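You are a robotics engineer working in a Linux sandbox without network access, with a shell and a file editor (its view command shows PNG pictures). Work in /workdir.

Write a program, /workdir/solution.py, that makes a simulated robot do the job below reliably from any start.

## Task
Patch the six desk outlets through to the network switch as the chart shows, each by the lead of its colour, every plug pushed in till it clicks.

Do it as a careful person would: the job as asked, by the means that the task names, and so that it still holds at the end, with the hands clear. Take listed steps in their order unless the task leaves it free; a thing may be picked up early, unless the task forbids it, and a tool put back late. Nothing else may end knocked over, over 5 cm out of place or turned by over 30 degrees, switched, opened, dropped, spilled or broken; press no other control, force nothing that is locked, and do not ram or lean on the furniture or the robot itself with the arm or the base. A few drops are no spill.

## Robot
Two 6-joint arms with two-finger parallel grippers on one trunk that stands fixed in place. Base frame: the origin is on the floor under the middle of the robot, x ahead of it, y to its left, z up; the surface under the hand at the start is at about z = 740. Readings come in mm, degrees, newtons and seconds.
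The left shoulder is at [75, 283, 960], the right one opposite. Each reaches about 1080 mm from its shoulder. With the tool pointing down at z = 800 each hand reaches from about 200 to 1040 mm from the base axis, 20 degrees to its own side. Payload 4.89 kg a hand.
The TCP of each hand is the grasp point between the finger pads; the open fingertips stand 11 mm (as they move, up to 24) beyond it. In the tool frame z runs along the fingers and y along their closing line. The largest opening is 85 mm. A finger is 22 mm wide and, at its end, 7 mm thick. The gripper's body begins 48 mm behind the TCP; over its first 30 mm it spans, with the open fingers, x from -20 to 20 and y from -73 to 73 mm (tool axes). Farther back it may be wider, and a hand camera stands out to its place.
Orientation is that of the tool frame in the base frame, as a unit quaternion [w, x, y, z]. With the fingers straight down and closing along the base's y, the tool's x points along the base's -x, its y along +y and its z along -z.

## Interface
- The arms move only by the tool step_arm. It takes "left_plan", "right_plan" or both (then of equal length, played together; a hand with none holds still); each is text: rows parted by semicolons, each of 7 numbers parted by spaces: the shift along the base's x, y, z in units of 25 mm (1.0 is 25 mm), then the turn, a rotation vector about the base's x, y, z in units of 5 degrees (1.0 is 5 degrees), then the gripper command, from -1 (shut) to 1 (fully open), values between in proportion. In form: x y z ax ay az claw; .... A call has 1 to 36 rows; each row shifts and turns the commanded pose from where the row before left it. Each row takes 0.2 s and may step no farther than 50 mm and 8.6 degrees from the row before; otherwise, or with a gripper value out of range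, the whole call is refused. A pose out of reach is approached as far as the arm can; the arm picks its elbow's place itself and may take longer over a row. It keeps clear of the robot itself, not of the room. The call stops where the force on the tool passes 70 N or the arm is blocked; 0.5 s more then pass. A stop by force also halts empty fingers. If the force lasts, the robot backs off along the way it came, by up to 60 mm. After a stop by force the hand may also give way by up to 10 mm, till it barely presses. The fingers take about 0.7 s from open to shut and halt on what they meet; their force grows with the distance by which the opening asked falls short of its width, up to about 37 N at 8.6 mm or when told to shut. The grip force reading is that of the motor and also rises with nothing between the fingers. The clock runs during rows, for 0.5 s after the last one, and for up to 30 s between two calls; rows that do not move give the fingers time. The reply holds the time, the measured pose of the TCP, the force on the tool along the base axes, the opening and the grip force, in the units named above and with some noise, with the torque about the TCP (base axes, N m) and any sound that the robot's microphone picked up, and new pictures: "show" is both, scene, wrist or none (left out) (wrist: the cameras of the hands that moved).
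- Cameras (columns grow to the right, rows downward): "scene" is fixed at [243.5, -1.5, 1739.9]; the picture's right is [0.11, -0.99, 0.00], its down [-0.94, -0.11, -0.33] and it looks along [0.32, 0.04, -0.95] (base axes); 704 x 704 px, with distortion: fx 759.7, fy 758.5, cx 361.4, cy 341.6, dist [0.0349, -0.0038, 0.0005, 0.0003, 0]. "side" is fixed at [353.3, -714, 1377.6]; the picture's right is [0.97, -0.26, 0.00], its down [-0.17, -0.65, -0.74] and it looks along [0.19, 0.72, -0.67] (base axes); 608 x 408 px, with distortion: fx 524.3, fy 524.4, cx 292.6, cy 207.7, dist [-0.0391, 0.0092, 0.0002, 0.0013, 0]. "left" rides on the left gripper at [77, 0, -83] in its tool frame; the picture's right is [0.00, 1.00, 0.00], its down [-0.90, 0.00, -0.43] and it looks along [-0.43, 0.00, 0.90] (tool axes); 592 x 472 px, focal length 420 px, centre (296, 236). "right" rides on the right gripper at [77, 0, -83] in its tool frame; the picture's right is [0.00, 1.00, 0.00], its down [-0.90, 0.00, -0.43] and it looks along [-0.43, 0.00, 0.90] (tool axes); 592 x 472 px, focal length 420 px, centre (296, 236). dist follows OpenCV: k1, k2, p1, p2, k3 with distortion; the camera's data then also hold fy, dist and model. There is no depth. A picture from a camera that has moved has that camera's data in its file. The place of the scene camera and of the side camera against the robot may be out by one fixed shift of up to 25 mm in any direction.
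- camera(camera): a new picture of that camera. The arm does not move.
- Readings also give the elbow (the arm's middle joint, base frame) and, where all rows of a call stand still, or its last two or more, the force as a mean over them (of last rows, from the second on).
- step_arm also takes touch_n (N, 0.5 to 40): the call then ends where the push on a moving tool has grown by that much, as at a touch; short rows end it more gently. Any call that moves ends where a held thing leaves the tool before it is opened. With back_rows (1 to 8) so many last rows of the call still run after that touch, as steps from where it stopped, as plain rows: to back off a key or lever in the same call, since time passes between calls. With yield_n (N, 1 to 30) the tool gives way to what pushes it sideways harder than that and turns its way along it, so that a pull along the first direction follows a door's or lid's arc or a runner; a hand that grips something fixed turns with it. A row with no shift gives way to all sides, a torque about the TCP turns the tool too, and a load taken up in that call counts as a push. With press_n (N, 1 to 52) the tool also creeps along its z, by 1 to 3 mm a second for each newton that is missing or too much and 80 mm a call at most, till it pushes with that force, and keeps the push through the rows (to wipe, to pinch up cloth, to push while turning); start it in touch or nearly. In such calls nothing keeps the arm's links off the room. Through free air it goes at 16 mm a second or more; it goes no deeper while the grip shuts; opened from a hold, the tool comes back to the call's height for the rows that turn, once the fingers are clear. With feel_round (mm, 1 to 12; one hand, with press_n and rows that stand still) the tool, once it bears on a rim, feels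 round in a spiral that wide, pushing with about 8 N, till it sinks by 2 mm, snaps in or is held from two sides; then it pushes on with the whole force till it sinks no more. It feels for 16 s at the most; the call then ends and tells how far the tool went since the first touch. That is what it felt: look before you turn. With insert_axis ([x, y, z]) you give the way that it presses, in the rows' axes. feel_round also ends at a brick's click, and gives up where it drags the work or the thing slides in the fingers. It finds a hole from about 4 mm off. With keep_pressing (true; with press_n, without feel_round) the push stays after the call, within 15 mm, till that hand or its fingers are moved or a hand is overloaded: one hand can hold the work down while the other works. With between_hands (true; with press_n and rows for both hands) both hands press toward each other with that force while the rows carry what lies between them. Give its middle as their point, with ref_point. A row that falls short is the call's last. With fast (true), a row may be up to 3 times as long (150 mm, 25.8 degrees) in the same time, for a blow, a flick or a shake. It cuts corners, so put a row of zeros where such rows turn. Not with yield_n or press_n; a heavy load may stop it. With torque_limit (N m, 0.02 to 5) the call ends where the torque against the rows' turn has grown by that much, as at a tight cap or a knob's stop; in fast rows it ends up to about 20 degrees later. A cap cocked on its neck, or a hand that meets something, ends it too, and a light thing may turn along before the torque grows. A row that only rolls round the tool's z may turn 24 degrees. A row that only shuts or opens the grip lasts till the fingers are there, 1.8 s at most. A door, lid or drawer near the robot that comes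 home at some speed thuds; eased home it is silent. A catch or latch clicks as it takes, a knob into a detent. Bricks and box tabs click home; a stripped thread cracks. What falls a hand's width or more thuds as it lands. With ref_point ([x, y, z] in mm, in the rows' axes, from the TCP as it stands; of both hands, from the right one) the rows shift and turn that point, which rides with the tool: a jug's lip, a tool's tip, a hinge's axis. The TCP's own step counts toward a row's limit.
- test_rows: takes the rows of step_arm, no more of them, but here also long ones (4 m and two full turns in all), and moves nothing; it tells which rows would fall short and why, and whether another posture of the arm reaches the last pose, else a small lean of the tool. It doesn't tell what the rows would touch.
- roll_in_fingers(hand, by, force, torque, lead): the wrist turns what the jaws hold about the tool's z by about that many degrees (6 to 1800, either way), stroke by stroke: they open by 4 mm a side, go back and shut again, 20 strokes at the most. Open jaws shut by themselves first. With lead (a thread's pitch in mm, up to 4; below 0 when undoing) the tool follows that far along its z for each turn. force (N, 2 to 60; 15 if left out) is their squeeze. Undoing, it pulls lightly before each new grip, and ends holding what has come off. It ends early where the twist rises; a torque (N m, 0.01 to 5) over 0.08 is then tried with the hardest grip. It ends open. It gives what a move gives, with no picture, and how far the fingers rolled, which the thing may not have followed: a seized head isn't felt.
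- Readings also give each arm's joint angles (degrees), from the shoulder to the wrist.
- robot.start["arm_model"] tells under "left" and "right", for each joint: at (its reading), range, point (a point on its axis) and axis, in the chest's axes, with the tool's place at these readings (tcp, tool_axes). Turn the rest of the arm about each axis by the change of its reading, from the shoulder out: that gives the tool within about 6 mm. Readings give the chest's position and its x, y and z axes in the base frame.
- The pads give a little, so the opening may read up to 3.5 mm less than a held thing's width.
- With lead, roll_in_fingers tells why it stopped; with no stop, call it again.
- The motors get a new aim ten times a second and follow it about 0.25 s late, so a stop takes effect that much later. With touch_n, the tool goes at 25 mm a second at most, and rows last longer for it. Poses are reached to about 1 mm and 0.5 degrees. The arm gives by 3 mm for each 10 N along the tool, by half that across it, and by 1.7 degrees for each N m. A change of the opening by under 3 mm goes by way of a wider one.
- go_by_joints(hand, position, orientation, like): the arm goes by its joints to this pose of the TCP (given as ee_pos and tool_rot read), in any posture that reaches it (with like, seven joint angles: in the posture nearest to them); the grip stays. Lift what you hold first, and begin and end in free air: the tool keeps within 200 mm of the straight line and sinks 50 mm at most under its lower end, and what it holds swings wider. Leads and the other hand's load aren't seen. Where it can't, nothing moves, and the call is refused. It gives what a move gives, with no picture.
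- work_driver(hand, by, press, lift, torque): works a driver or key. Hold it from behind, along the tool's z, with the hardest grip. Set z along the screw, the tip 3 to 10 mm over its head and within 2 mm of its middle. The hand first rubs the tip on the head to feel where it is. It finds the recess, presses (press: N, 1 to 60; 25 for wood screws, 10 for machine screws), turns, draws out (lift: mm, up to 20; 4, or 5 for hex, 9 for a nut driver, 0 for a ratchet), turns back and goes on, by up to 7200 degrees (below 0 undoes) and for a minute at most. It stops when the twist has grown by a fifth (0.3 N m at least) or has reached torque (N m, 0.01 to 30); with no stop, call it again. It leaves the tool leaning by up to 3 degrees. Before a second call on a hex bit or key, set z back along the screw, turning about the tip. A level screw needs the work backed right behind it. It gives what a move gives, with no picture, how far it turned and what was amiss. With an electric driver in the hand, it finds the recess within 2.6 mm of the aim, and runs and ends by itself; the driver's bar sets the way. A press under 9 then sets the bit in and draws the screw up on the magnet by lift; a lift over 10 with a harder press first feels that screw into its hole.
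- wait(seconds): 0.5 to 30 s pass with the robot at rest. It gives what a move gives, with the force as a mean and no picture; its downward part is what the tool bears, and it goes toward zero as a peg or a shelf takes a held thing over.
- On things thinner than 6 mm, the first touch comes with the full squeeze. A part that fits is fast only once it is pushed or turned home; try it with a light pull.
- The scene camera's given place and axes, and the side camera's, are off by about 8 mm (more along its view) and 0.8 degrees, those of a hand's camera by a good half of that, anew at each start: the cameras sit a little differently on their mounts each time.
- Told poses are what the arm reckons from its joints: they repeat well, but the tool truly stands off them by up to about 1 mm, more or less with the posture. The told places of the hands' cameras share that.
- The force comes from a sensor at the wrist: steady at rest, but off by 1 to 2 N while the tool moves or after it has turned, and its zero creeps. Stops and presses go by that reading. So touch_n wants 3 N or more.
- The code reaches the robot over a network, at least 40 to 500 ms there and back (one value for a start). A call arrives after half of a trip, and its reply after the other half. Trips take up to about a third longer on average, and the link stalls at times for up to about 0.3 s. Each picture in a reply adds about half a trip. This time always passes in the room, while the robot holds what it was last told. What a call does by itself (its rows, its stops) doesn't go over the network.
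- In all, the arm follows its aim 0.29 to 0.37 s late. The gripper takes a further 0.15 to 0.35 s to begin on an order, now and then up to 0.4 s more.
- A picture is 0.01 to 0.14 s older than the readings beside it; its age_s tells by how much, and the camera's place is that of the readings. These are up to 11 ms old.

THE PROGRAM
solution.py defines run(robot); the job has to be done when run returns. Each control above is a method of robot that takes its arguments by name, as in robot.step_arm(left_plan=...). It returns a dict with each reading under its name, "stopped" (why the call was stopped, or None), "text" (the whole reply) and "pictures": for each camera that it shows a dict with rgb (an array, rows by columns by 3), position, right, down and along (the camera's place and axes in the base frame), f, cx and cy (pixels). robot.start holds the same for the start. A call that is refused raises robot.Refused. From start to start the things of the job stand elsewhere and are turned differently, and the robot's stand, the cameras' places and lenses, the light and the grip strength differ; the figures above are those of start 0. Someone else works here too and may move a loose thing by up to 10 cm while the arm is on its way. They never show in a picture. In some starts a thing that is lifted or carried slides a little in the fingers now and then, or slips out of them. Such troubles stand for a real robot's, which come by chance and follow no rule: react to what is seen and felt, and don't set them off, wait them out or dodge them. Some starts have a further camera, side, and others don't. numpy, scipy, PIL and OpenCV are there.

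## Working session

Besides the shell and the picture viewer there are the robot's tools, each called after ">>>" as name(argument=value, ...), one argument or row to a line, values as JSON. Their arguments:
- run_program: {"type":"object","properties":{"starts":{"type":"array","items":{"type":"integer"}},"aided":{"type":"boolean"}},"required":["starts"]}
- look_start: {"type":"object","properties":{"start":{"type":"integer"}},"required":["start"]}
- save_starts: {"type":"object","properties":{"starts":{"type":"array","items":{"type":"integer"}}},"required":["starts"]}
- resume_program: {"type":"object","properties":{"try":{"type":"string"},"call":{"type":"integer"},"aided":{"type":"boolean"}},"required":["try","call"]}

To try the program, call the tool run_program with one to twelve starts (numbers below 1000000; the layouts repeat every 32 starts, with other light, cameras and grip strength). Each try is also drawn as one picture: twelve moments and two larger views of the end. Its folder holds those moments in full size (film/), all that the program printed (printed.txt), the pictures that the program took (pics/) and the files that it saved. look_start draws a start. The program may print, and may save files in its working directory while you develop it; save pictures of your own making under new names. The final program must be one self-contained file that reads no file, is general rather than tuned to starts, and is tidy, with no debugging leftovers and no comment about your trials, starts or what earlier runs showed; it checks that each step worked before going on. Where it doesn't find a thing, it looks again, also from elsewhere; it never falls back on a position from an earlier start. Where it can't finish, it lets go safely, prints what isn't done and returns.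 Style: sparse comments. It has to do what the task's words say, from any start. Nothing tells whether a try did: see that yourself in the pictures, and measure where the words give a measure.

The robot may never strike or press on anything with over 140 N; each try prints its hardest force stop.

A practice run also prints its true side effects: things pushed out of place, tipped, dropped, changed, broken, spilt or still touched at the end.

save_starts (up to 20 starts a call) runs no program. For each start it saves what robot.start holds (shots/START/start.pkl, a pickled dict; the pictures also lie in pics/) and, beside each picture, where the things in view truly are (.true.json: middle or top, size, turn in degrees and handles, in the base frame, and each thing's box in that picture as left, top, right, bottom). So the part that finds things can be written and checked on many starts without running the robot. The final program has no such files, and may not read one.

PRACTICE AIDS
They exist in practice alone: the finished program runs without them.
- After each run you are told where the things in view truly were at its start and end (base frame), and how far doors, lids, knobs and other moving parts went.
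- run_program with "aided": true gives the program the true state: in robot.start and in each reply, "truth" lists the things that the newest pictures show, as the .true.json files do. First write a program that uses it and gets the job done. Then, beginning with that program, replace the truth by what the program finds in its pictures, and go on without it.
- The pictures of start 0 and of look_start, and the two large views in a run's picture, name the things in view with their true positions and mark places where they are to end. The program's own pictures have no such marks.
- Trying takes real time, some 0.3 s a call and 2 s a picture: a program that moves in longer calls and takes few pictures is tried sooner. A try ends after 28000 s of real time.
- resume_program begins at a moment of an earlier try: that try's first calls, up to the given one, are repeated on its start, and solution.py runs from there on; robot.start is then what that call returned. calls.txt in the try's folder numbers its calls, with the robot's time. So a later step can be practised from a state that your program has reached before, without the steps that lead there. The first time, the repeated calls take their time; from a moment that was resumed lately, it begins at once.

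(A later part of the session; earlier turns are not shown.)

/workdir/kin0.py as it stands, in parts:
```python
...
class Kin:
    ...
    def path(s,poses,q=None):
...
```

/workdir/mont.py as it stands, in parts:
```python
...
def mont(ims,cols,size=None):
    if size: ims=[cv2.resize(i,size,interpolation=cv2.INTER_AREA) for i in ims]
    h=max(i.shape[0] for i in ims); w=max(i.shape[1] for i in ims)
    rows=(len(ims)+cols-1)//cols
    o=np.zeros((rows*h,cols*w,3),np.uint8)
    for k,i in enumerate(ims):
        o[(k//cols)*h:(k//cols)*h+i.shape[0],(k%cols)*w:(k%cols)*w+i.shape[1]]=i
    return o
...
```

View /workdir/tmp/a.png

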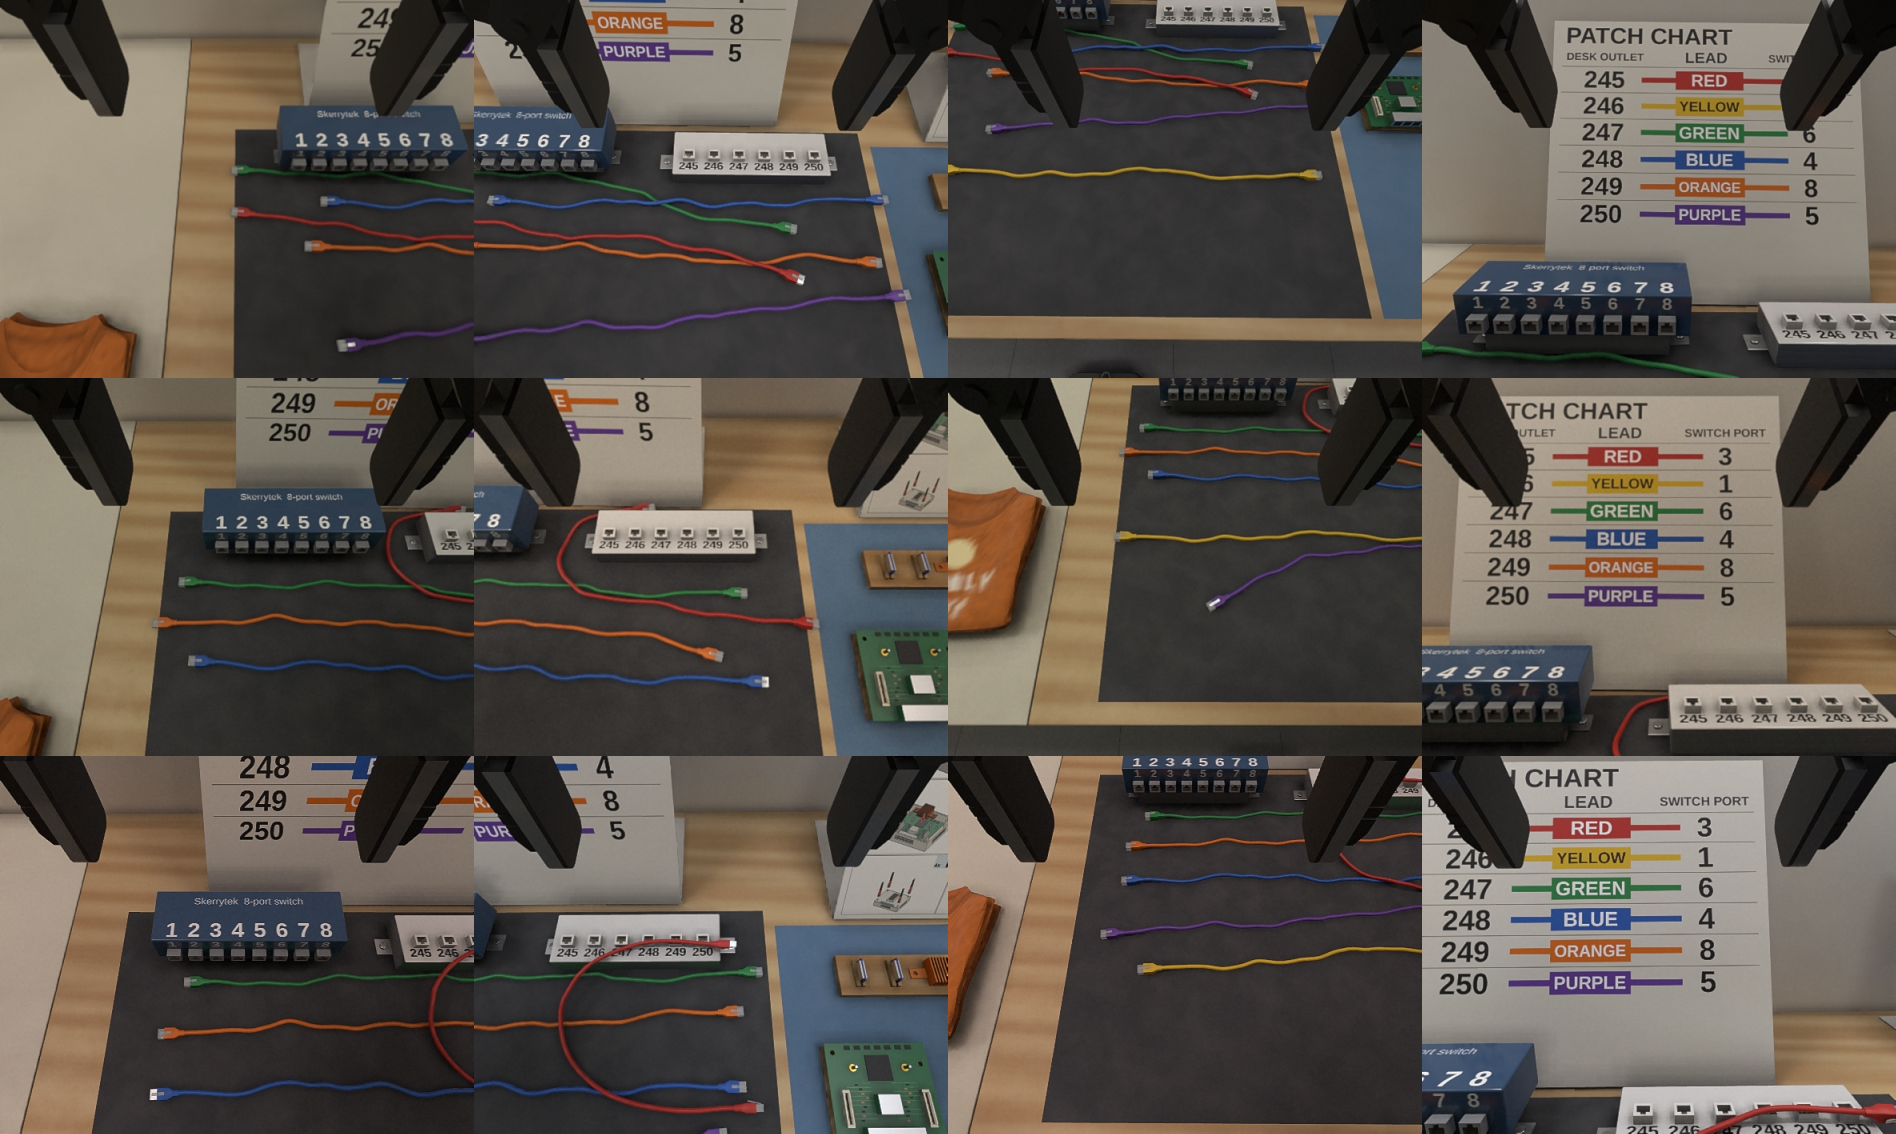

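```bash
cd /workdir && ls -la . src runs && cat src/a_base.py src/b_arm.py
```

```text
.:
total 56
drwxr-xr-x  8 agent agent 4096 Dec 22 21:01 .
drwxr-xr-x 22 root  root  4096 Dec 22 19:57 ..
-rw-r--r--  1 agent agent 1281 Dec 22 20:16 kin0.py
-rw-r--r--  1 agent agent 3600 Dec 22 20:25 lib0.py
-rw-r--r--  1 agent agent  964 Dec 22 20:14 mont.py
drwxr-xr-x  2 agent agent 4096 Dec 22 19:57 pics
drwxr-xr-x 19 agent agent 4096 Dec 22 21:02 runs
drwxr-xr-x 42 agent agent 4096 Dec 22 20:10 shots
-rw-r--r--  1 agent agent  716 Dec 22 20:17 show.py
-rw-r--r--  1 agent agent 6061 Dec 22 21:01 solution.py
drwxr-xr-x  2 agent agent 4096 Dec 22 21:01 src
drwxr-xr-x  3 agent agent 4096 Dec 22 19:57 start0
drwxr-xr-x  2 agent agent 4096 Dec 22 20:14 tmp

runs:
total 76
drwxr-xr-x 19 agent agent 4096 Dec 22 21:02 .
drwxr-xr-x  8 agent agent 4096 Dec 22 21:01 ..
drwxr-xr-x  3 agent agent 4096 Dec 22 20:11 003_start25
drwxr-xr-x  4 agent agent 4096 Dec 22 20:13 004_start0
drwxr-xr-x  4 agent agent 4096 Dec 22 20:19 005_start0
drwxr-xr-x  4 agent agent 4096 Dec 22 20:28 006_start0
drwxr-xr-x  4 agent agent 4096 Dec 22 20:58 007_start0
drwxr-xr-x  4 agent agent 4096 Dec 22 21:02 008_start1
drwxr-xr-x  4 agent agent 4096 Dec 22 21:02 008_start13
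drwxr-xr-x  4 agent agent 4096 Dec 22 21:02 008_start15
drwxr-xr-x  4 agent agent 4096 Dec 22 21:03 008_start16
drwxr-xr-x  4 agent agent 4096 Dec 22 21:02 008_start19
drwxr-xr-x  4 agent agent 4096 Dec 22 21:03 008_start20
drwxr-xr-x  4 agent agent 4096 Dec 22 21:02 008_start23
drwxr-xr-x  4 agent agent 4096 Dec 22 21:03 008_start25
drwxr-xr-x  4 agent agent 4096 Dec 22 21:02 008_start26
drwxr-xr-x  4 agent agent 4096 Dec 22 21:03 008_start31
drwxr-xr-x  4 agent agent 4096 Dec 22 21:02 008_start5
drwxr-xr-x  4 agent agent 4096 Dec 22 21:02 008_start6

src:
total 16
drwxr-xr-x 2 agent agent 4096 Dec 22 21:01 .
drwxr-xr-x 8 agent agent 4096 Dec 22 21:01 ..
-rw-r--r-- 1 agent agent 2214 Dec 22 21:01 a_base.py
-rw-r--r-- 1 agent agent 3194 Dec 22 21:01 b_arm.py
"""Patches six desk outlets to a network switch as the chart behind them shows.

The left hand serves the switch and the right hand the outlets. Lengths are in mm, angles in degrees.
A plug's frame has its origin in the middle of the boot's front face, x toward the nose and z toward the latch;
a jack's frame is that of a plug seated in it.
"""
import cv2
import numpy as np
from scipy import ndimage, sparse
from scipy.optimize import least_squares, linear_sum_assignment
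from scipy.sparse.csgraph import dijkstra
from scipy.spatial import cKDTree
from scipy.spatial.transform import Rotation

HANDS = ("left", "right")
SIDE = {"left": 1.0, "right": -1.0}
X, Y, Z = np.eye(3)
DOWN = np.diag([-1.0, 1.0, -1.0])


def unit(v):
    v = np.asarray(v, float)
    return v / max(np.linalg.norm(v), 1e-9)


def turn(vector):
    return Rotation.from_rotvec(np.radians(np.asarray(vector, float))).as_matrix()


def turn_of(matrix):
    return np.degrees(Rotation.from_matrix(matrix).as_rotvec())


def heading(angle):
    return np.array([np.cos(np.radians(angle)), np.sin(np.radians(angle)), 0.0])


def bearing(v):
    return float(np.degrees(np.arctan2(v[1], v[0])))


def wrap(angle):
    return (angle + 180.0) % 360.0 - 180.0


class Pose:
    def __init__(self, p=(0, 0, 0), R=np.eye(3)):
        self.p, self.R = np.array(p, float), np.array(R, float)

    def __matmul__(self, other):
        return Pose(self.p + self.R @ other.p, self.R @ other.R)

    def __call__(self, points):
        return np.asarray(points, float) @ self.R.T + self.p

    def inv(self):
        return Pose(-self.R.T @ self.p, self.R.T)

    def moved(self, shift):
        return Pose(self.p + shift, self.R)


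def frame(origin, x, z=Z):
    x = unit(x)
    z = unit(z - x * (x @ z))
    return Pose(origin, np.stack([x, np.cross(z, x), z], 1))


def lean_and_yaw(R):
    """Splits a tool orientation into its lean from straight down (a rotation vector) and its yaw."""
    axis = np.cross(-Z, R[:, 2])
    lean = unit(axis) * np.degrees(np.arctan2(np.linalg.norm(axis), -R[2, 2]))
    return lean, bearing(-(turn(-lean) @ R)[:, 0])


def tool_pose(p, yaw=0.0, lean=(0, 0, 0)):
    return Pose(p, turn(lean) @ turn(yaw * Z) @ DOWN)


class Arms:
    """Moves the arms and keeps track of the commanded poses, from which each call's rows go on."""

    def __init__(self, robot):
        self.robot, self.reply = robot, robot.start
        self.aim = {h: self.pose(h) for h in HANDS}
        self.gap = {h: 85.0 for h in HANDS}
        self.mount = {h: Pose() for h in HANDS}

    def pose(self, hand):
        w, x, y, z = self.reply[hand + "_tool_rot"]
        return Pose(self.reply[hand + "_ee_pos"], Rotation.from_quat([x, y, z, w]).as_matrix())

    def force(self, hand):
        return np.array(self.reply[hand + "_wrist_force"], float)

    def opening(self, hand):
        return self.reply[hand + "_opening"]

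    def heard(self, sound):
        return any(line.startswith("heard") and sound in line for line in self.reply["text"].splitlines())

    def move(self, ways, gaps=None, step=40.0, swing=8.0, rest=1, look=False, **options):
        """Takes each hand through its list of poses; lean and yaw change apart, so the wrist never winds up."""
        self.gap.update(gaps or {})
        ways = {h: w if isinstance(w, list) else [w] for h, w in ways.items()}
        ways.update({h: [self.aim[h]] for h in gaps or {} if h not in ways})
        tracks = {h: [self.aim[h]] for h in ways}
        for k in range(max(map(len, ways.values()))):
            legs = {h: (tracks[h][-1], w[min(k, len(w) - 1)]) for h, w in ways.items()}
            count = max(rows_needed(a, b, step, swing) for a, b in legs.values())
            for h, (a, b) in legs.items():
                tracks[h] += [between(a, b, (i + 1) / count) for i in range(count)]
        for track in tracks.values():
            track += [track[-1]] * rest
        total = len(next(iter(tracks.values()))) - 1
        for first in range(0, total, 36):
            last = min(first + 36, total)
            plans = {h + "_plan": self.rows(h, t[first:last + 1]) for h, t in tracks.items()}
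            if look and last == total:
                plans["show"] = "wrist"
            self.reply = self.robot.step_arm(**plans, **options)
            if self.reply["stopped"]:
                self.aim.update({h: self.pose(h) for h in tracks})
                return False
            self.aim.update({h: t[last] for h, t in tracks.items()})
        return True

    def rows(self, hand, track):
        claw = np.clip(self.gap[hand] / 42.5 - 1, -1, 1)
        rows = [[*(b.p - a.p) / 25, *turn_of(b.R @ a.R.T) / 5, claw] for a, b in zip(track, track[1:])]
        return ";".join(" ".join("%.5f" % v for v in row) for row in rows)


def between(a, b, t):
    (lean_a, yaw_a), (lean_b, yaw_b) = lean_and_yaw(a.R), lean_and_yaw(b.R)
    return tool_pose(a.p + t * (b.p - a.p), yaw_a + t * (yaw_b - yaw_a), lean_a + t * (lean_b - lean_a))


def rows_needed(a, b, step, swing):
    (lean_a, yaw_a), (lean_b, yaw_b) = lean_and_yaw(a.R), lean_and_yaw(b.R)
    angle = np.hypot(np.linalg.norm(lean_b - lean_a), yaw_b - yaw_a)
    if max(np.linalg.norm(lean_a), np.linalg.norm(lean_b)) > 20:
        angle = max(angle, 0.85 * (np.linalg.norm(lean_b - lean_a) + abs(yaw_b - yaw_a)))
    return max(1, int(np.ceil(max(np.linalg.norm(b.p - a.p) / step, angle / swing))))
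```

```bash
cd /workdir && cat lib0.py mont.py show.py solution.py | head -400; cat kin0.py
```

```text
import numpy as np, cv2, pickle
from scipy.spatial.transform import Rotation as Rot
def qmat(q): return Rot.from_quat([q[1],q[2],q[3],q[0]]).as_matrix()
DOWN=np.diag([-1.,1,-1])
def rz(a): return Rot.from_euler('z',a,degrees=True).as_matrix()
def ry(a): return Rot.from_euler('y',a,degrees=True).as_matrix()
def rx(a): return Rot.from_euler('x',a,degrees=True).as_matrix()
def ray(p,u,v):
    x=(u-p['cx'])/p['f']; y=(v-p['cy'])/p.get('fy',p['f'])
    if 'dist' in p:
        x,y=cv2.undistortPoints(np.array([[[x,y]]],float),np.eye(3),np.array(p['dist'],float))[0,0]
    d=np.array(p['right'])*x+np.array(p['down'])*y+np.array(p['along'])
    return d/np.linalg.norm(d)
def onz(p,u,v,z):
    d=ray(p,u,v); o=np.array(p['position']); return o+d*(z-o[2])/d[2]
def proj(p,X):
    d=np.asarray(X,float)-np.array(p['position'])
    z=d@np.array(p['along'])
    return np.stack([p['cx']+p['f']*(d@np.array(p['right']))/z,p['cy']+p['f']*(d@np.array(p['down']))/z],-1)
def tri(obs):
    A=np.zeros((3,3));b=np.zeros(3)
    for p,u,v in obs:
        d=ray(p,u,v);M=np.eye(3)-np.outer(d,d);A+=M;b+=M@np.array(p['position'])
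    return np.linalg.solve(A,b)
class R0:
    def __init__(s,robot):
        s.r=robot; s.last=robot.start; s.g={'left':1,'right':1}; s.log=[]
    def pose(s,h): return np.array(s.last[h+'_ee_pos']),qmat(s.last[h+'_tool_rot'])
    def go(s,h,p=None,R=None,g=None,step=40,astep=8,hold=1,**kw):
        p0,R0_=s.pose(h)
        p=p0 if p is None else np.array(p,float); R=R0_ if R is None else R
        if g is not None: s.g[h]=g
        w=np.degrees(Rot.from_matrix(R@R0_.T).as_rotvec()); d=p-p0
        n=max(1,int(np.ceil(max(np.linalg.norm(d)/step,np.linalg.norm(w)/astep))))
        row=' '.join('%.5f'%x for x in [*(d/n/25),*(w/n/5),s.g[h]])
        rows=[row]*n+['0 0 0 0 0 0 %.4f'%s.g[h]]*hold
        s.last=s.r.step_arm(**{h+'_plan':';'.join(rows)},**kw)
        p1,R1=s.pose(h)
        print(h,'t=%.1f'%s.last['clock'],'aim',p.round(1),'err',(p1-p).round(1),np.degrees(Rot.from_matrix(R1@R.T).as_rotvec()).round(1),'F',s.last[h+'_wrist_force'],'open',s.last[h+'_opening'],s.last['stopped'])
        s.log.append(s.last)
        return s.last
    def save(s): pickle.dump(s.log,open('log.pkl','wb'))
def frame(a,n):
    a=np.array(a,float);a/=np.linalg.norm(a);n=np.array(n,float);n=n-a*(a@n);n/=np.linalg.norm(n)
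    return np.stack([a,np.cross(n,a),n],1)
def hold(tau,front,lead=-1.0):
    t=np.radians(tau);z=np.array([np.sin(t),0,-np.cos(t)]);x=np.array([np.cos(t),0,np.sin(t)])*(1 if front else -1)
    return np.array([lead-24*np.sin(t)-11*np.cos(t),0,24*np.cos(t)+11*np.sin(t)-4.3]),np.stack([x,np.cross(z,x),z],1)
def tool(o,F,G): return np.array(o)+F@G[0],F@G[1]
def go2(s,T,g={},step=40,astep=8,hold=1,**kw):
    D={};n=1
    s.g.update(g)
    for h,(p,R) in T.items():
        p0,R0_=s.pose(h);w=np.degrees(Rot.from_matrix(R@R0_.T).as_rotvec());d=p-p0;D[h]=(d,w)
        n=max(n,int(np.ceil(max(np.linalg.norm(d)/step,np.linalg.norm(w)/astep))))
    pl={h+'_plan':';'.join([' '.join('%.5f'%x for x in [*(d/n/25),*(w/n/5),s.g[h]])]*n+['0 0 0 0 0 0 %.4f'%s.g[h]]*hold) for h,(d,w) in D.items()}
    s.last=s.r.step_arm(**pl,**kw); s.log.append(s.last)
    print('t=%.1f'%s.last['clock'],*[(h,(s.pose(h)[0]-T[h][0]).round(1).tolist(),s.last[h+'_wrist_force'],s.last[h+'_opening']) for h in T],s.last['stopped'],heard(s.last))
def heard(r): return [l for l in r['text'].split('\n') if 'heard' in l or 'went since' in l]
R0.go2=go2
UP=np.array([0,0,1.])
def flat(c,yaw):
    F=frame([np.cos(np.radians(yaw)),np.sin(np.radians(yaw)),0],UP); return np.array(c)+7*F[:,0],F
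import pickle,sys,cv2,numpy as np
def mont(ims,cols,size=None):
    if size: ims=[cv2.resize(i,size,interpolation=cv2.INTER_AREA) for i in ims]
    h=max(i.shape[0] for i in ims); w=max(i.shape[1] for i in ims)
    rows=(len(ims)+cols-1)//cols
    o=np.zeros((rows*h,cols*w,3),np.uint8)
    for k,i in enumerate(ims):
        o[(k//cols)*h:(k//cols)*h+i.shape[0],(k%cols)*w:(k%cols)*w+i.shape[1]]=i
    return o
def crop(im,x0,y0,x1,y1,s,gain=1.0,grid=20):
    c=np.clip(im[y0:y1,x0:x1,::-1]*float(gain),0,255).astype(np.uint8)
    c=cv2.resize(c,None,fx=s,fy=s,interpolation=cv2.INTER_CUBIC)
    if grid:
        for x in range((x0//grid+1)*grid,x1,grid):
            X=int((x-x0+.5)*s); cv2.line(c,(X,0),(X,8),(0,255,255),1); cv2.putText(c,str(x),(X-12,20),0,.4,(0,255,255),1)
        for y in range((y0//grid+1)*grid,y1,grid):
            Y=int((y-y0+.5)*s); cv2.line(c,(0,Y),(8,Y),(0,255,255),1); cv2.putText(c,str(y),(10,Y+4),0,.4,(0,255,255),1)
    return c
import sys,glob
from mont import *
run=sorted(glob.glob('runs/*'+sys.argv[1]+'*'))[-1]
sel=sys.argv[2:]
fs=[f for f in sorted(glob.glob(run+'/pics/*.png')) if not f.split('/')[-1].startswith('000')]
if sel and sel[0]=='hand': fs=[f for f in fs if 'left' in f or 'right' in f]; sel=sel[1:]
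if sel: fs=[f for f in fs if any(f.split('/')[-1].startswith(s) for s in sel)]
ims=[]
for f in fs[:12]:
    im=cv2.imread(f)
    if im.shape[0]>472: im=cv2.resize(im,(472,472),interpolation=cv2.INTER_AREA)
    im=np.clip(im*1.3,0,255).astype(np.uint8)
    cv2.putText(im,f.split('/')[-1][:-4],(5,im.shape[0]-8),0,.7,(255,255,255),2); ims.append(im)
cv2.imwrite('tmp/a.png',mont(ims,3 if len(ims)>4 else 2)); print(run,len(fs))
"""Patches six desk outlets to a network switch as the chart behind them shows.

The left hand serves the switch and the right hand the outlets. Lengths are in mm, angles in degrees.
A plug's frame has its origin in the middle of the boot's front face, x toward the nose and z toward the latch;
a jack's frame is that of a plug seated in it.
"""
import cv2
import numpy as np
from scipy import ndimage, sparse
from scipy.optimize import least_squares, linear_sum_assignment
from scipy.sparse.csgraph import dijkstra
from scipy.spatial import cKDTree
from scipy.spatial.transform import Rotation

HANDS = ("left", "right")
SIDE = {"left": 1.0, "right": -1.0}
X, Y, Z = np.eye(3)
DOWN = np.diag([-1.0, 1.0, -1.0])


def unit(v):
    v = np.asarray(v, float)
    return v / max(np.linalg.norm(v), 1e-9)


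def turn(vector):
    return Rotation.from_rotvec(np.radians(np.asarray(vector, float))).as_matrix()


def turn_of(matrix):
    return np.degrees(Rotation.from_matrix(matrix).as_rotvec())


def heading(angle):
    return np.array([np.cos(np.radians(angle)), np.sin(np.radians(angle)), 0.0])


def bearing(v):
    return float(np.degrees(np.arctan2(v[1], v[0])))


def wrap(angle):
    return (angle + 180.0) % 360.0 - 180.0


class Pose:
    def __init__(self, p=(0, 0, 0), R=np.eye(3)):
        self.p, self.R = np.array(p, float), np.array(R, float)

    def __matmul__(self, other):
        return Pose(self.p + self.R @ other.p, self.R @ other.R)

    def __call__(self, points):
        return np.asarray(points, float) @ self.R.T + self.p

    def inv(self):
        return Pose(-self.R.T @ self.p, self.R.T)

    def moved(self, shift):
        return Pose(self.p + shift, self.R)


def frame(origin, x, z=Z):
    x = unit(x)
    z = unit(z - x * (x @ z))
    return Pose(origin, np.stack([x, np.cross(z, x), z], 1))


def lean_and_yaw(R):
    """Splits a tool orientation into its lean from straight down (a rotation vector) and its yaw."""
    axis = np.cross(-Z, R[:, 2])
    lean = unit(axis) * np.degrees(np.arctan2(np.linalg.norm(axis), -R[2, 2]))
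    return lean, bearing(-(turn(-lean) @ R)[:, 0])


def tool_pose(p, yaw=0.0, lean=(0, 0, 0)):
    return Pose(p, turn(lean) @ turn(yaw * Z) @ DOWN)


class Arms:
    """Moves the arms and keeps track of the commanded poses, from which each call's rows go on."""

    def __init__(self, robot):
        self.robot, self.reply = robot, robot.start
        self.aim = {h: self.pose(h) for h in HANDS}
        self.gap = {h: 85.0 for h in HANDS}
        self.mount = {h: Pose() for h in HANDS}

    def pose(self, hand):
        w, x, y, z = self.reply[hand + "_tool_rot"]
        return Pose(self.reply[hand + "_ee_pos"], Rotation.from_quat([x, y, z, w]).as_matrix())

    def force(self, hand):
        return np.array(self.reply[hand + "_wrist_force"], float)

    def opening(self, hand):
        return self.reply[hand + "_opening"]

    def heard(self, sound):
        return any(line.startswith("heard") and sound in line for line in self.reply["text"].splitlines())

    def move(self, ways, gaps=None, step=40.0, swing=8.0, rest=1, look=False, **options):
        """Takes each hand through its list of poses; lean and yaw change apart, so the wrist never winds up."""
        self.gap.update(gaps or {})
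        ways = {h: w if isinstance(w, list) else [w] for h, w in ways.items()}
        ways.update({h: [self.aim[h]] for h in gaps or {} if h not in ways})
        tracks = {h: [self.aim[h]] for h in ways}
        for k in range(max(map(len, ways.values()))):
            legs = {h: (tracks[h][-1], w[min(k, len(w) - 1)]) for h, w in ways.items()}
            count = max(rows_needed(a, b, step, swing) for a, b in legs.values())
            for h, (a, b) in legs.items():
                tracks[h] += [between(a, b, (i + 1) / count) for i in range(count)]
        for track in tracks.values():
            track += [track[-1]] * rest
        total = len(next(iter(tracks.values()))) - 1
        for first in range(0, total, 36):
            last = min(first + 36, total)
            plans = {h + "_plan": self.rows(h, t[first:last + 1]) for h, t in tracks.items()}
            if look and last == total:
                plans["show"] = "wrist"
            self.reply = self.robot.step_arm(**plans, **options)
            if self.reply["stopped"]:
                self.aim.update({h: self.pose(h) for h in tracks})
                return False
            self.aim.update({h: t[last] for h, t in tracks.items()})
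        return True

    def rows(self, hand, track):
        claw = np.clip(self.gap[hand] / 42.5 - 1, -1, 1)
        rows = [[*(b.p - a.p) / 25, *turn_of(b.R @ a.R.T) / 5, claw] for a, b in zip(track, track[1:])]
        return ";".join(" ".join("%.5f" % v for v in row) for row in rows)


def between(a, b, t):
    (lean_a, yaw_a), (lean_b, yaw_b) = lean_and_yaw(a.R), lean_and_yaw(b.R)
    return tool_pose(a.p + t * (b.p - a.p), yaw_a + t * (yaw_b - yaw_a), lean_a + t * (lean_b - lean_a))


def rows_needed(a, b, step, swing):
    (lean_a, yaw_a), (lean_b, yaw_b) = lean_and_yaw(a.R), lean_and_yaw(b.R)
    angle = np.hypot(np.linalg.norm(lean_b - lean_a), yaw_b - yaw_a)
    if max(np.linalg.norm(lean_a), np.linalg.norm(lean_b)) > 20:
        angle = max(angle, 0.85 * (np.linalg.norm(lean_b - lean_a) + abs(yaw_b - yaw_a)))
    return max(1, int(np.ceil(max(np.linalg.norm(b.p - a.p) / step, angle / swing))))

import pickle,time
def run(robot):
    a=Arms(robot);log=[];t0=time.time()
    def err(h): return (a.pose(h).p-a.aim[h].p).round(1).tolist(),turn_of(a.pose(h).R@a.aim[h].R.T).round(1).tolist()
    for x in (670,370):
        a.move({'left':tool_pose([x,190,1090]),'right':tool_pose([x,-230,1090])},look=True);log.append(a.reply)
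        print(err('left'),err('right'),a.reply['stopped'])
    a.move({'left':tool_pose([600,300,1000]),'right':tool_pose([650,-60,1000],0,[0,-50,0])},look=False)
    a.reply=robot.camera(camera='right');log.append(a.reply)
    print(list(a.reply))
    pickle.dump(log,open('log.pkl','wb'))
    print('real',time.time()-t0)
from lib0 import *
from scipy.optimize import least_squares
np.set_printoptions(precision=1,suppress=True,linewidth=200)
class Kin:
    def __init__(s,start,h):
        m=start['arm_model'][h]; s.at=np.array(m['at']); s.rng=np.array(m['range']); s.pt=np.array(m['point'])+start['chest position']; s.ax=np.array(m['axis']); s.tcp=np.array(m['tcp'])+start['chest position']; s.R=np.array(m['tool_axes']).T
    def fk(s,q):
        R=np.eye(3);t=np.zeros(3);pts=[]
        for i in range(7):
            pts.append(R@s.pt[i]+t)
            r=Rot.from_rotvec(s.ax[i]*np.radians(q[i]-s.at[i])).as_matrix()
            t=R@(s.pt[i]-r@s.pt[i])+t; R=R@r
        return R@s.tcp+t,R@s.R,np.array(pts)
    def ik(s,p,R,q0):
        def f(q):
            a,b,_=s.fk(q); return np.r_[a-p,200*Rot.from_matrix(b@R.T).as_rotvec(),q[2]]
        r=least_squares(f,q0); return r.x,np.linalg.norm(r.fun)
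    def path(s,poses,q=None):
        q=s.at.copy() if q is None else q
        for p1,R1 in poses:
            p0,R0_,_=s.fk(q); w=Rot.from_matrix(R1@R0_.T).as_rotvec()
            for t in np.linspace(0,1,8)[1:]:
                q,e=s.ik(p0+(np.array(p1)-p0)*t,Rot.from_rotvec(w*t).as_matrix()@R0_,q)
            print(p1,q,round(e,1),'wrist',s.fk(q)[2][4:6].round(0).tolist())
        return q
```

```bash
cd /workdir && ls tmp runs/008_start1 runs/008_start1/pics runs/004_start0/pics runs/006_start0/pics runs/007_start0/pics; cat runs/007_start0/printed.txt | head -80; ls runs/007_start0; cat shots/0/*scene*.true.json 2>/dev/null | head -50; ls shots/0 shots/0/*
```

```text
runs/004_start0/pics:
000_left.json
000_left.png
000_right.json
000_right.png
000_scene.json
000_scene.png
000_side.json
000_side.png
001_left.json
001_left.png
002_left.json
002_left.png
003_left.json
003_left.png
005_left.json
005_left.png
006_left.json
006_left.png
007_left.json
007_left.png
009_left.json
009_left.png
010_left.json
010_left.png
011_left.json
011_left.png
011_scene.json
011_scene.png
012_right.json
012_right.png
013_right.json
013_right.png
014_right.json
014_right.png
016_right.json
016_right.png

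runs/006_start0/pics:
000_left.json
000_left.png
000_right.json
000_right.png
000_scene.json
000_scene.png
000_side.json
000_side.png
003_left.json
003_left.png
003_right.json
003_right.png
009_left.json
009_left.png
009_right.json
009_right.png
009_scene.json
009_scene.png
010_left.json
010_left.png
010_right.json
010_right.png
010_scene.json
010_scene.png
011_left.json
011_left.png
012_right.json
012_right.png
015_left.json
015_left.png
015_right.json
015_right.png
016_scene.json
016_scene.png
019_left.json
019_left.png
019_right.json
019_right.png
025_left.json
025_left.png
025_right.json
025_right.png
025_scene.json
025_scene.png
026_left.json
026_left.png
026_right.json
026_right.png
026_scene.json
026_scene.png
027_left.json
027_left.png
028_right.json
028_right.png
031_left.json
031_left.png
031_right.json
031_right.png
032_scene.json
032_scene.png

runs/007_start0/pics:
000_left.json
000_left.png
000_right.json
000_right.png
000_scene.json
000_scene.png
000_side.json
000_side.png
003_left.json
003_left.png
003_right.json
003_right.png
045_left.json
045_left.png
045_right.json
045_right.png
066_left.json
066_left.png
066_right.json
066_right.png
073_left.json
073_left.png
073_right.json
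073_right.png

runs/008_start1:
calls.txt
film
film.png
log.pkl
pics
printed.txt
solution.py

runs/008_start1/pics:
000_left.json
000_left.png
000_right.json
000_right.png
000_scene.json
000_scene.png
000_side.json
000_side.png
001_left.json
001_left.png
001_right.json
001_right.png
002_left.json
002_left.png
002_right.json
002_right.png
005_right.json
005_right.png

tmp:
a.png
m0.png
m1.png
m2.png
0 0 [-5.7, -0.3, -0.3] [-4.0, -1.0, 1.0] [0.3, 0.7, -0.2] [-8.0, -0.1, 0.1] [-8.0, -1.0, -0.0] [0.0, 0.3, -0.3] []
1 0 [-6.2, -0.4, -0.4] [-3.0, -1.0, -0.0] [0.0, 0.2, -0.3] [-7.9, 0.5, 0.1] [-11.0, -4.0, 1.0] [0.2, 0.2, 0.1] []
2 0 [-6.6, 1.9, 0.1] [-9.0, 1.0, 1.0] [0.5, 0.6, 0.3] [-7.9, 2.7, -0.1] [-10.0, -1.0, -0.0] [-0.3, 0.3, 0.2] []
3 0 [-6.9, 2.4, 0.3] [-7.0, -0.0, -0.0] [0.0, 0.3, -0.3] [-8.1, 3.0, -0.3] [-12.0, -1.0, 0.0] [0.1, 0.6, 0.3] []
-1 0 [-5.9, -0.3, -0.3] [-4.0, 1.0, 1.0] [0.2, 0.1, 0.3] [-7.8, -0.1, -0.2] [-14.0, 6.0, 0.0] [0.2, 0.1, 0.3] []
-2 0 [-6.7, -2.7, -0.3] [-7.0, -1.0, 2.0] [0.0, 0.3, 0.0] [-7.6, -3.6, 0.2] [-17.0, 2.0, 3.0] [-0.2, 0.2, -0.2] []
-3 0 [-6.9, -2.9, -0.1] [-6.0, 1.0, 1.0] [0.1, 0.2, 0.0] [-7.6, -3.9, -0.1] [-16.0, -1.0, 0.0] [-0.2, 0.2, -0.2] []
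0 1 [-5.6, -0.2, 0.0] [-4.0, 2.0, -2.0] [0.2, 0.3, 0.0] [-7.5, -0.6, 1.1] [-16.0, -8.0, 1.0] [-0.2, 0.3, -0.1] []
0 2 [-7.0, -0.1, 2.8] [-8.0, -0.0, 2.0] [-0.2, 0.1, 0.0] [-7.4, 1.6, 2.1] [-15.0, -3.0, -1.0] [0.2, 0.6, 0.2] []
0 3 [-7.1, 0.4, 2.1] [-6.0, -1.0, -1.0] [0.2, 0.5, -0.1] [-7.2, 0.9, 2.9] [-14.0, 3.0, 0.0] [0.3, -0.2, 0.4] []
0 4 [-7.1, 0.2, 4.5] [-7.0, -1.0, 3.0] [-0.1, 0.2, 0.2] [-7.0, -1.2, 4.2] [-12.0, -1.0, -0.0] [-0.3, 0.6, -0.1] []
0 -1 [-5.5, -0.2, -0.1] [-4.0, -1.0, 4.0] [-0.3, 0.3, 0.1] [-5.5, -0.5, -0.0] [-7.0, -2.0, 7.0] [0.0, -0.1, -0.3] []
0 -2 [-6.6, 0.0, -3.3] [-7.0, 0.0, 0.0] [0.3, 0.3, 0.1] [-6.4, -0.1, -3.2] [-4.0, -3.0, 3.0] [0.2, 0.2, -0.1] []
0 -3 [-6.7, -0.3, -3.2] [-8.0, -0.0, 2.0] [-0.1, 0.3, -0.3] [-6.3, 0.0, -3.0] [-5.0, -1.0, -1.0] [0.2, 0.4, -0.1] []
0 -4 [-6.7, -0.3, -4.3] [-6.0, 2.0, 2.0] [0.0, 0.1, 0.1] [-6.3, -0.2, -3.8] [-5.0, -1.0, -0.0] [0.1, 0.1, -0.0] []
-8.0 [-7.6, -0.7, 0.1] [0.0, 1.0, 1.0] [0.0, 0.0, 0.1] [-7.9, -1.0, -0.5] [0.0, -1.0, -1.0] [-0.4, -0.2, -0.1] [] None
-7.0 [-7.9, 0.4, -0.4] [-0.0, -1.0, 1.0] [0.0, 0.1, 0.1] [-7.4, 0.2, -0.2] [-1.0, -3.0, -2.0] [0.1, 0.6, -0.2] [] None
-6.0 [-6.3, -0.3, -0.3] [-2.0, -0.0, 0.0] [0.0, 0.2, 0.1] [-6.5, 0.1, -0.3] [-1.0, -2.0, -2.0] [0.1, -0.3, 0.5] [] None
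-5.0 [-5.7, -0.2, -0.3] [-4.0, -1.0, -1.0] [0.0, 0.0, 0.0] [-5.7, 0.2, -0.2] [-4.0, -2.0, -4.0] [0.1, 0.2, -0.2] [] None
-4.0 [-5.2, -0.2, -0.3] [-7.0, -1.0, -0.0] [0.0, 0.1, 0.0] [-5.3, -0.1, 0.2] [-6.0, -2.0, -3.0] [0.1, 0.3, -0.2] [] None
-3.0 [-4.3, -0.3, -0.4] [-10.0, -1.0, 0.0] [0.0, 0.3, 0.0] [-4.8, -0.2, 0.3] [-9.0, -2.0, -1.0] [0.0, 0.1, 0.0] [] None
-2.0 [-3.4, -0.2, -0.2] [-14.0, -2.0, -1.0] [0.2, 0.2, -0.1] [-3.7, 0.1, 0.8] [-13.0, -1.0, -0.0] [0.1, 0.3, -0.0] [] None
-1.0 [-0.2, -0.3, -0.4] [-12.0, -2.0, -2.0] [-0.2, -0.3, -0.2] [-3.1, -0.1, 0.6] [-16.0, -1.0, 3.0] [0.0, 0.4, 0.0] ['heard: snap'] None
0.0 [-0.1, -0.3, -0.4] [-12.0, -4.0, -4.0] [0.1, 0.2, -0.1] [-2.3, 0.1, 0.5] [-21.0, -3.0, 5.0] [-0.5, -0.2, 0.1] [] None
1.0 [0.4, -0.3, -0.4] [-13.0, -5.0, -4.0] [0.1, 0.1, 0.2] [0.6, -0.3, -0.1] [-22.0, -2.0, 5.0] [0.1, -0.1, 0.2] ['heard: snap'] None
2.0 [0.6, -0.4, -0.4] [-16.0, -5.0, -4.0] [0.1, 0.2, 0.0] [0.7, -0.2, -0.1] [-25.0, -3.0, 4.0] [0.0, 0.4, -0.3] [] None
3.0 [0.9, -0.2, -0.3] [-21.0, -4.0, -4.0] [-0.3, 0.1, -0.2] [0.8, -0.3, -0.1] [-28.0, -3.0, 4.0] [-0.1, 0.2, -0.2] [] None
4.0 [0.8, -0.2, -0.3] [-30.0, -5.0, -3.0] [-0.2, 0.5, 0.0] [1.9, -0.2, -0.1] [-32.0, -3.0, 3.0] [0.2, 0.4, 0.3] [] None
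5.0 [1.4, -0.3, -0.4] [-40.0, -4.0, -1.0] [0.3, 0.7, 0.1] [1.9, -0.2, -0.2] [-36.0, -5.0, 3.0] [-0.2, 0.3, -0.2] [] None
6.0 [1.3, -0.2, -0.5] [-52.0, -4.0, 0.0] [0.2, 0.5, -0.1] [6.6, -0.3, -0.5] [-34.0, -5.0, 2.0] [0.0, 0.2, -0.3] [] None
7.0 [1.4, -0.2, -0.4] [-69.0, -3.0, 2.0] [0.2, 0.7, 0.0] [6.8, -0.3, -0.5] [-35.0, -6.0, -1.0] [-0.0, 0.2, 0.3] [] None
8.0 [1.3, -0.3, -0.6] [-8.0, 0.0, 6.0] [0.2, 0.8, 0.0] [6.7, -0.3, -0.5] [-6.0, -1.0, 5.0] [-0.1, 0.3, 0.2] [] stopped in row 1 (left hand): the force on the tool passed its limit at 84 N (the readings are from after the stop); the commanded pose is now the measured one
-2 [0.7, -0.3, -0.6] [7.0, -3.0, 1.0] [-0.3, -0.7, 0.0] [-6.1, 0.9, -0.7] [1.0, -2.0, -1.0] [0.3, 0.4, 0.0] ['heard: pop'] None
-3 [-0.8, -0.6, -0.5] [13.0, -2.0, -2.0] [-0.2, -0.5, 0.0] [-3.9, -0.4, -0.4] [0.0, -1.0, -1.0] [-0.1, 0.6, 0.0] [] None
-4 [-8.4, 1.4, 0.4] [1.0, -1.0, 0.0] [0.2, 0.7, 0.0] [-4.1, -0.0, -0.0] [0.0, -1.0, -1.0] [-0.1, -0.3, -0.2] ['heard: pop'] None
calls.txt
film
film.png
log.pkl
pics
printed.txt
solution.py
shots/0/start.pkl

shots/0:
pics
start.pkl

shots/0/pics:
000_left.json
000_left.png
000_left.true.json
000_right.json
000_right.png
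000_right.true.json
000_scene.json
000_scene.png
000_scene.true.json
000_side.json
000_side.png
000_side.true.json
```

View /workdir/start0/pics/000_scene.png

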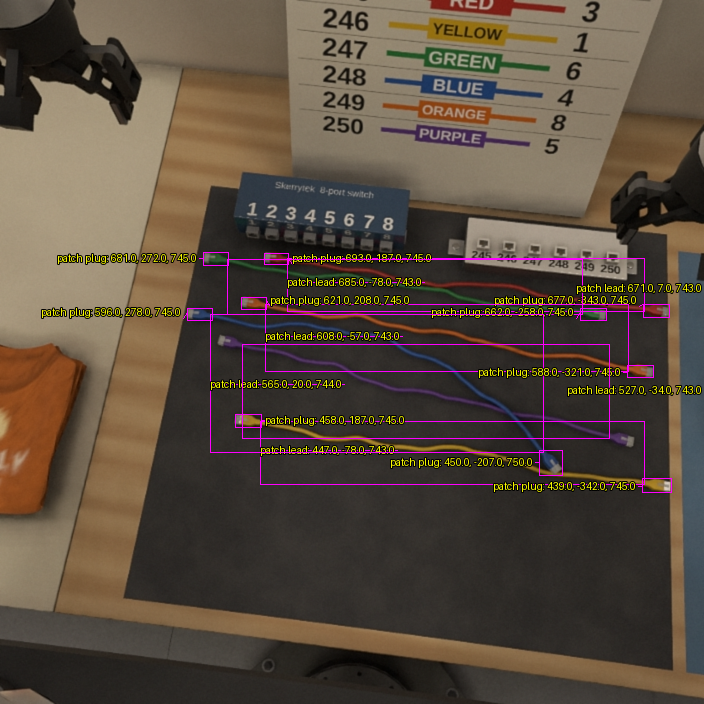

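```bash
cd /workdir && cat > tmp/v1.py <<'E'
import sys; sys.path.insert(0,'.')
from mont import *
import pickle
ims=[]
for s in (1,25):
    L=pickle.load(open(f'runs/008_start{s}/log.pkl','rb'))
    ims+= [L[0]['pictures']['left']['rgb'][::-1,::-1,::-1],L[0]['pictures']['right']['rgb'][::-1,::-1,::-1],L[2]['pictures']['right']['rgb'][::-1,::-1,::-1]]
cv2.imwrite('tmp/a.png',mont(ims,3))
print({k:v for k,v in L[0]['pictures']['left'].items() if k!='rgb'})
E
python3 tmp/v1.py; python3 show.py 004 hand; cp tmp/a.png tmp/b.png; python3 tmp/v1.py >/dev/null
```

```text
{'position': array([ 593.2,  189.9, 1172. ]), 'right': array([4.e-04, 1.e+00, 1.e-03]), 'down': array([ 9.043e-01, -9.000e-04,  4.269e-01]), 'along': array([ 4.269e-01,  8.000e-04, -9.043e-01]), 'f': 419.8, 'cx': 296.0, 'cy': 236.0, 'age_s': 0.108}
runs/004_start0 13
```

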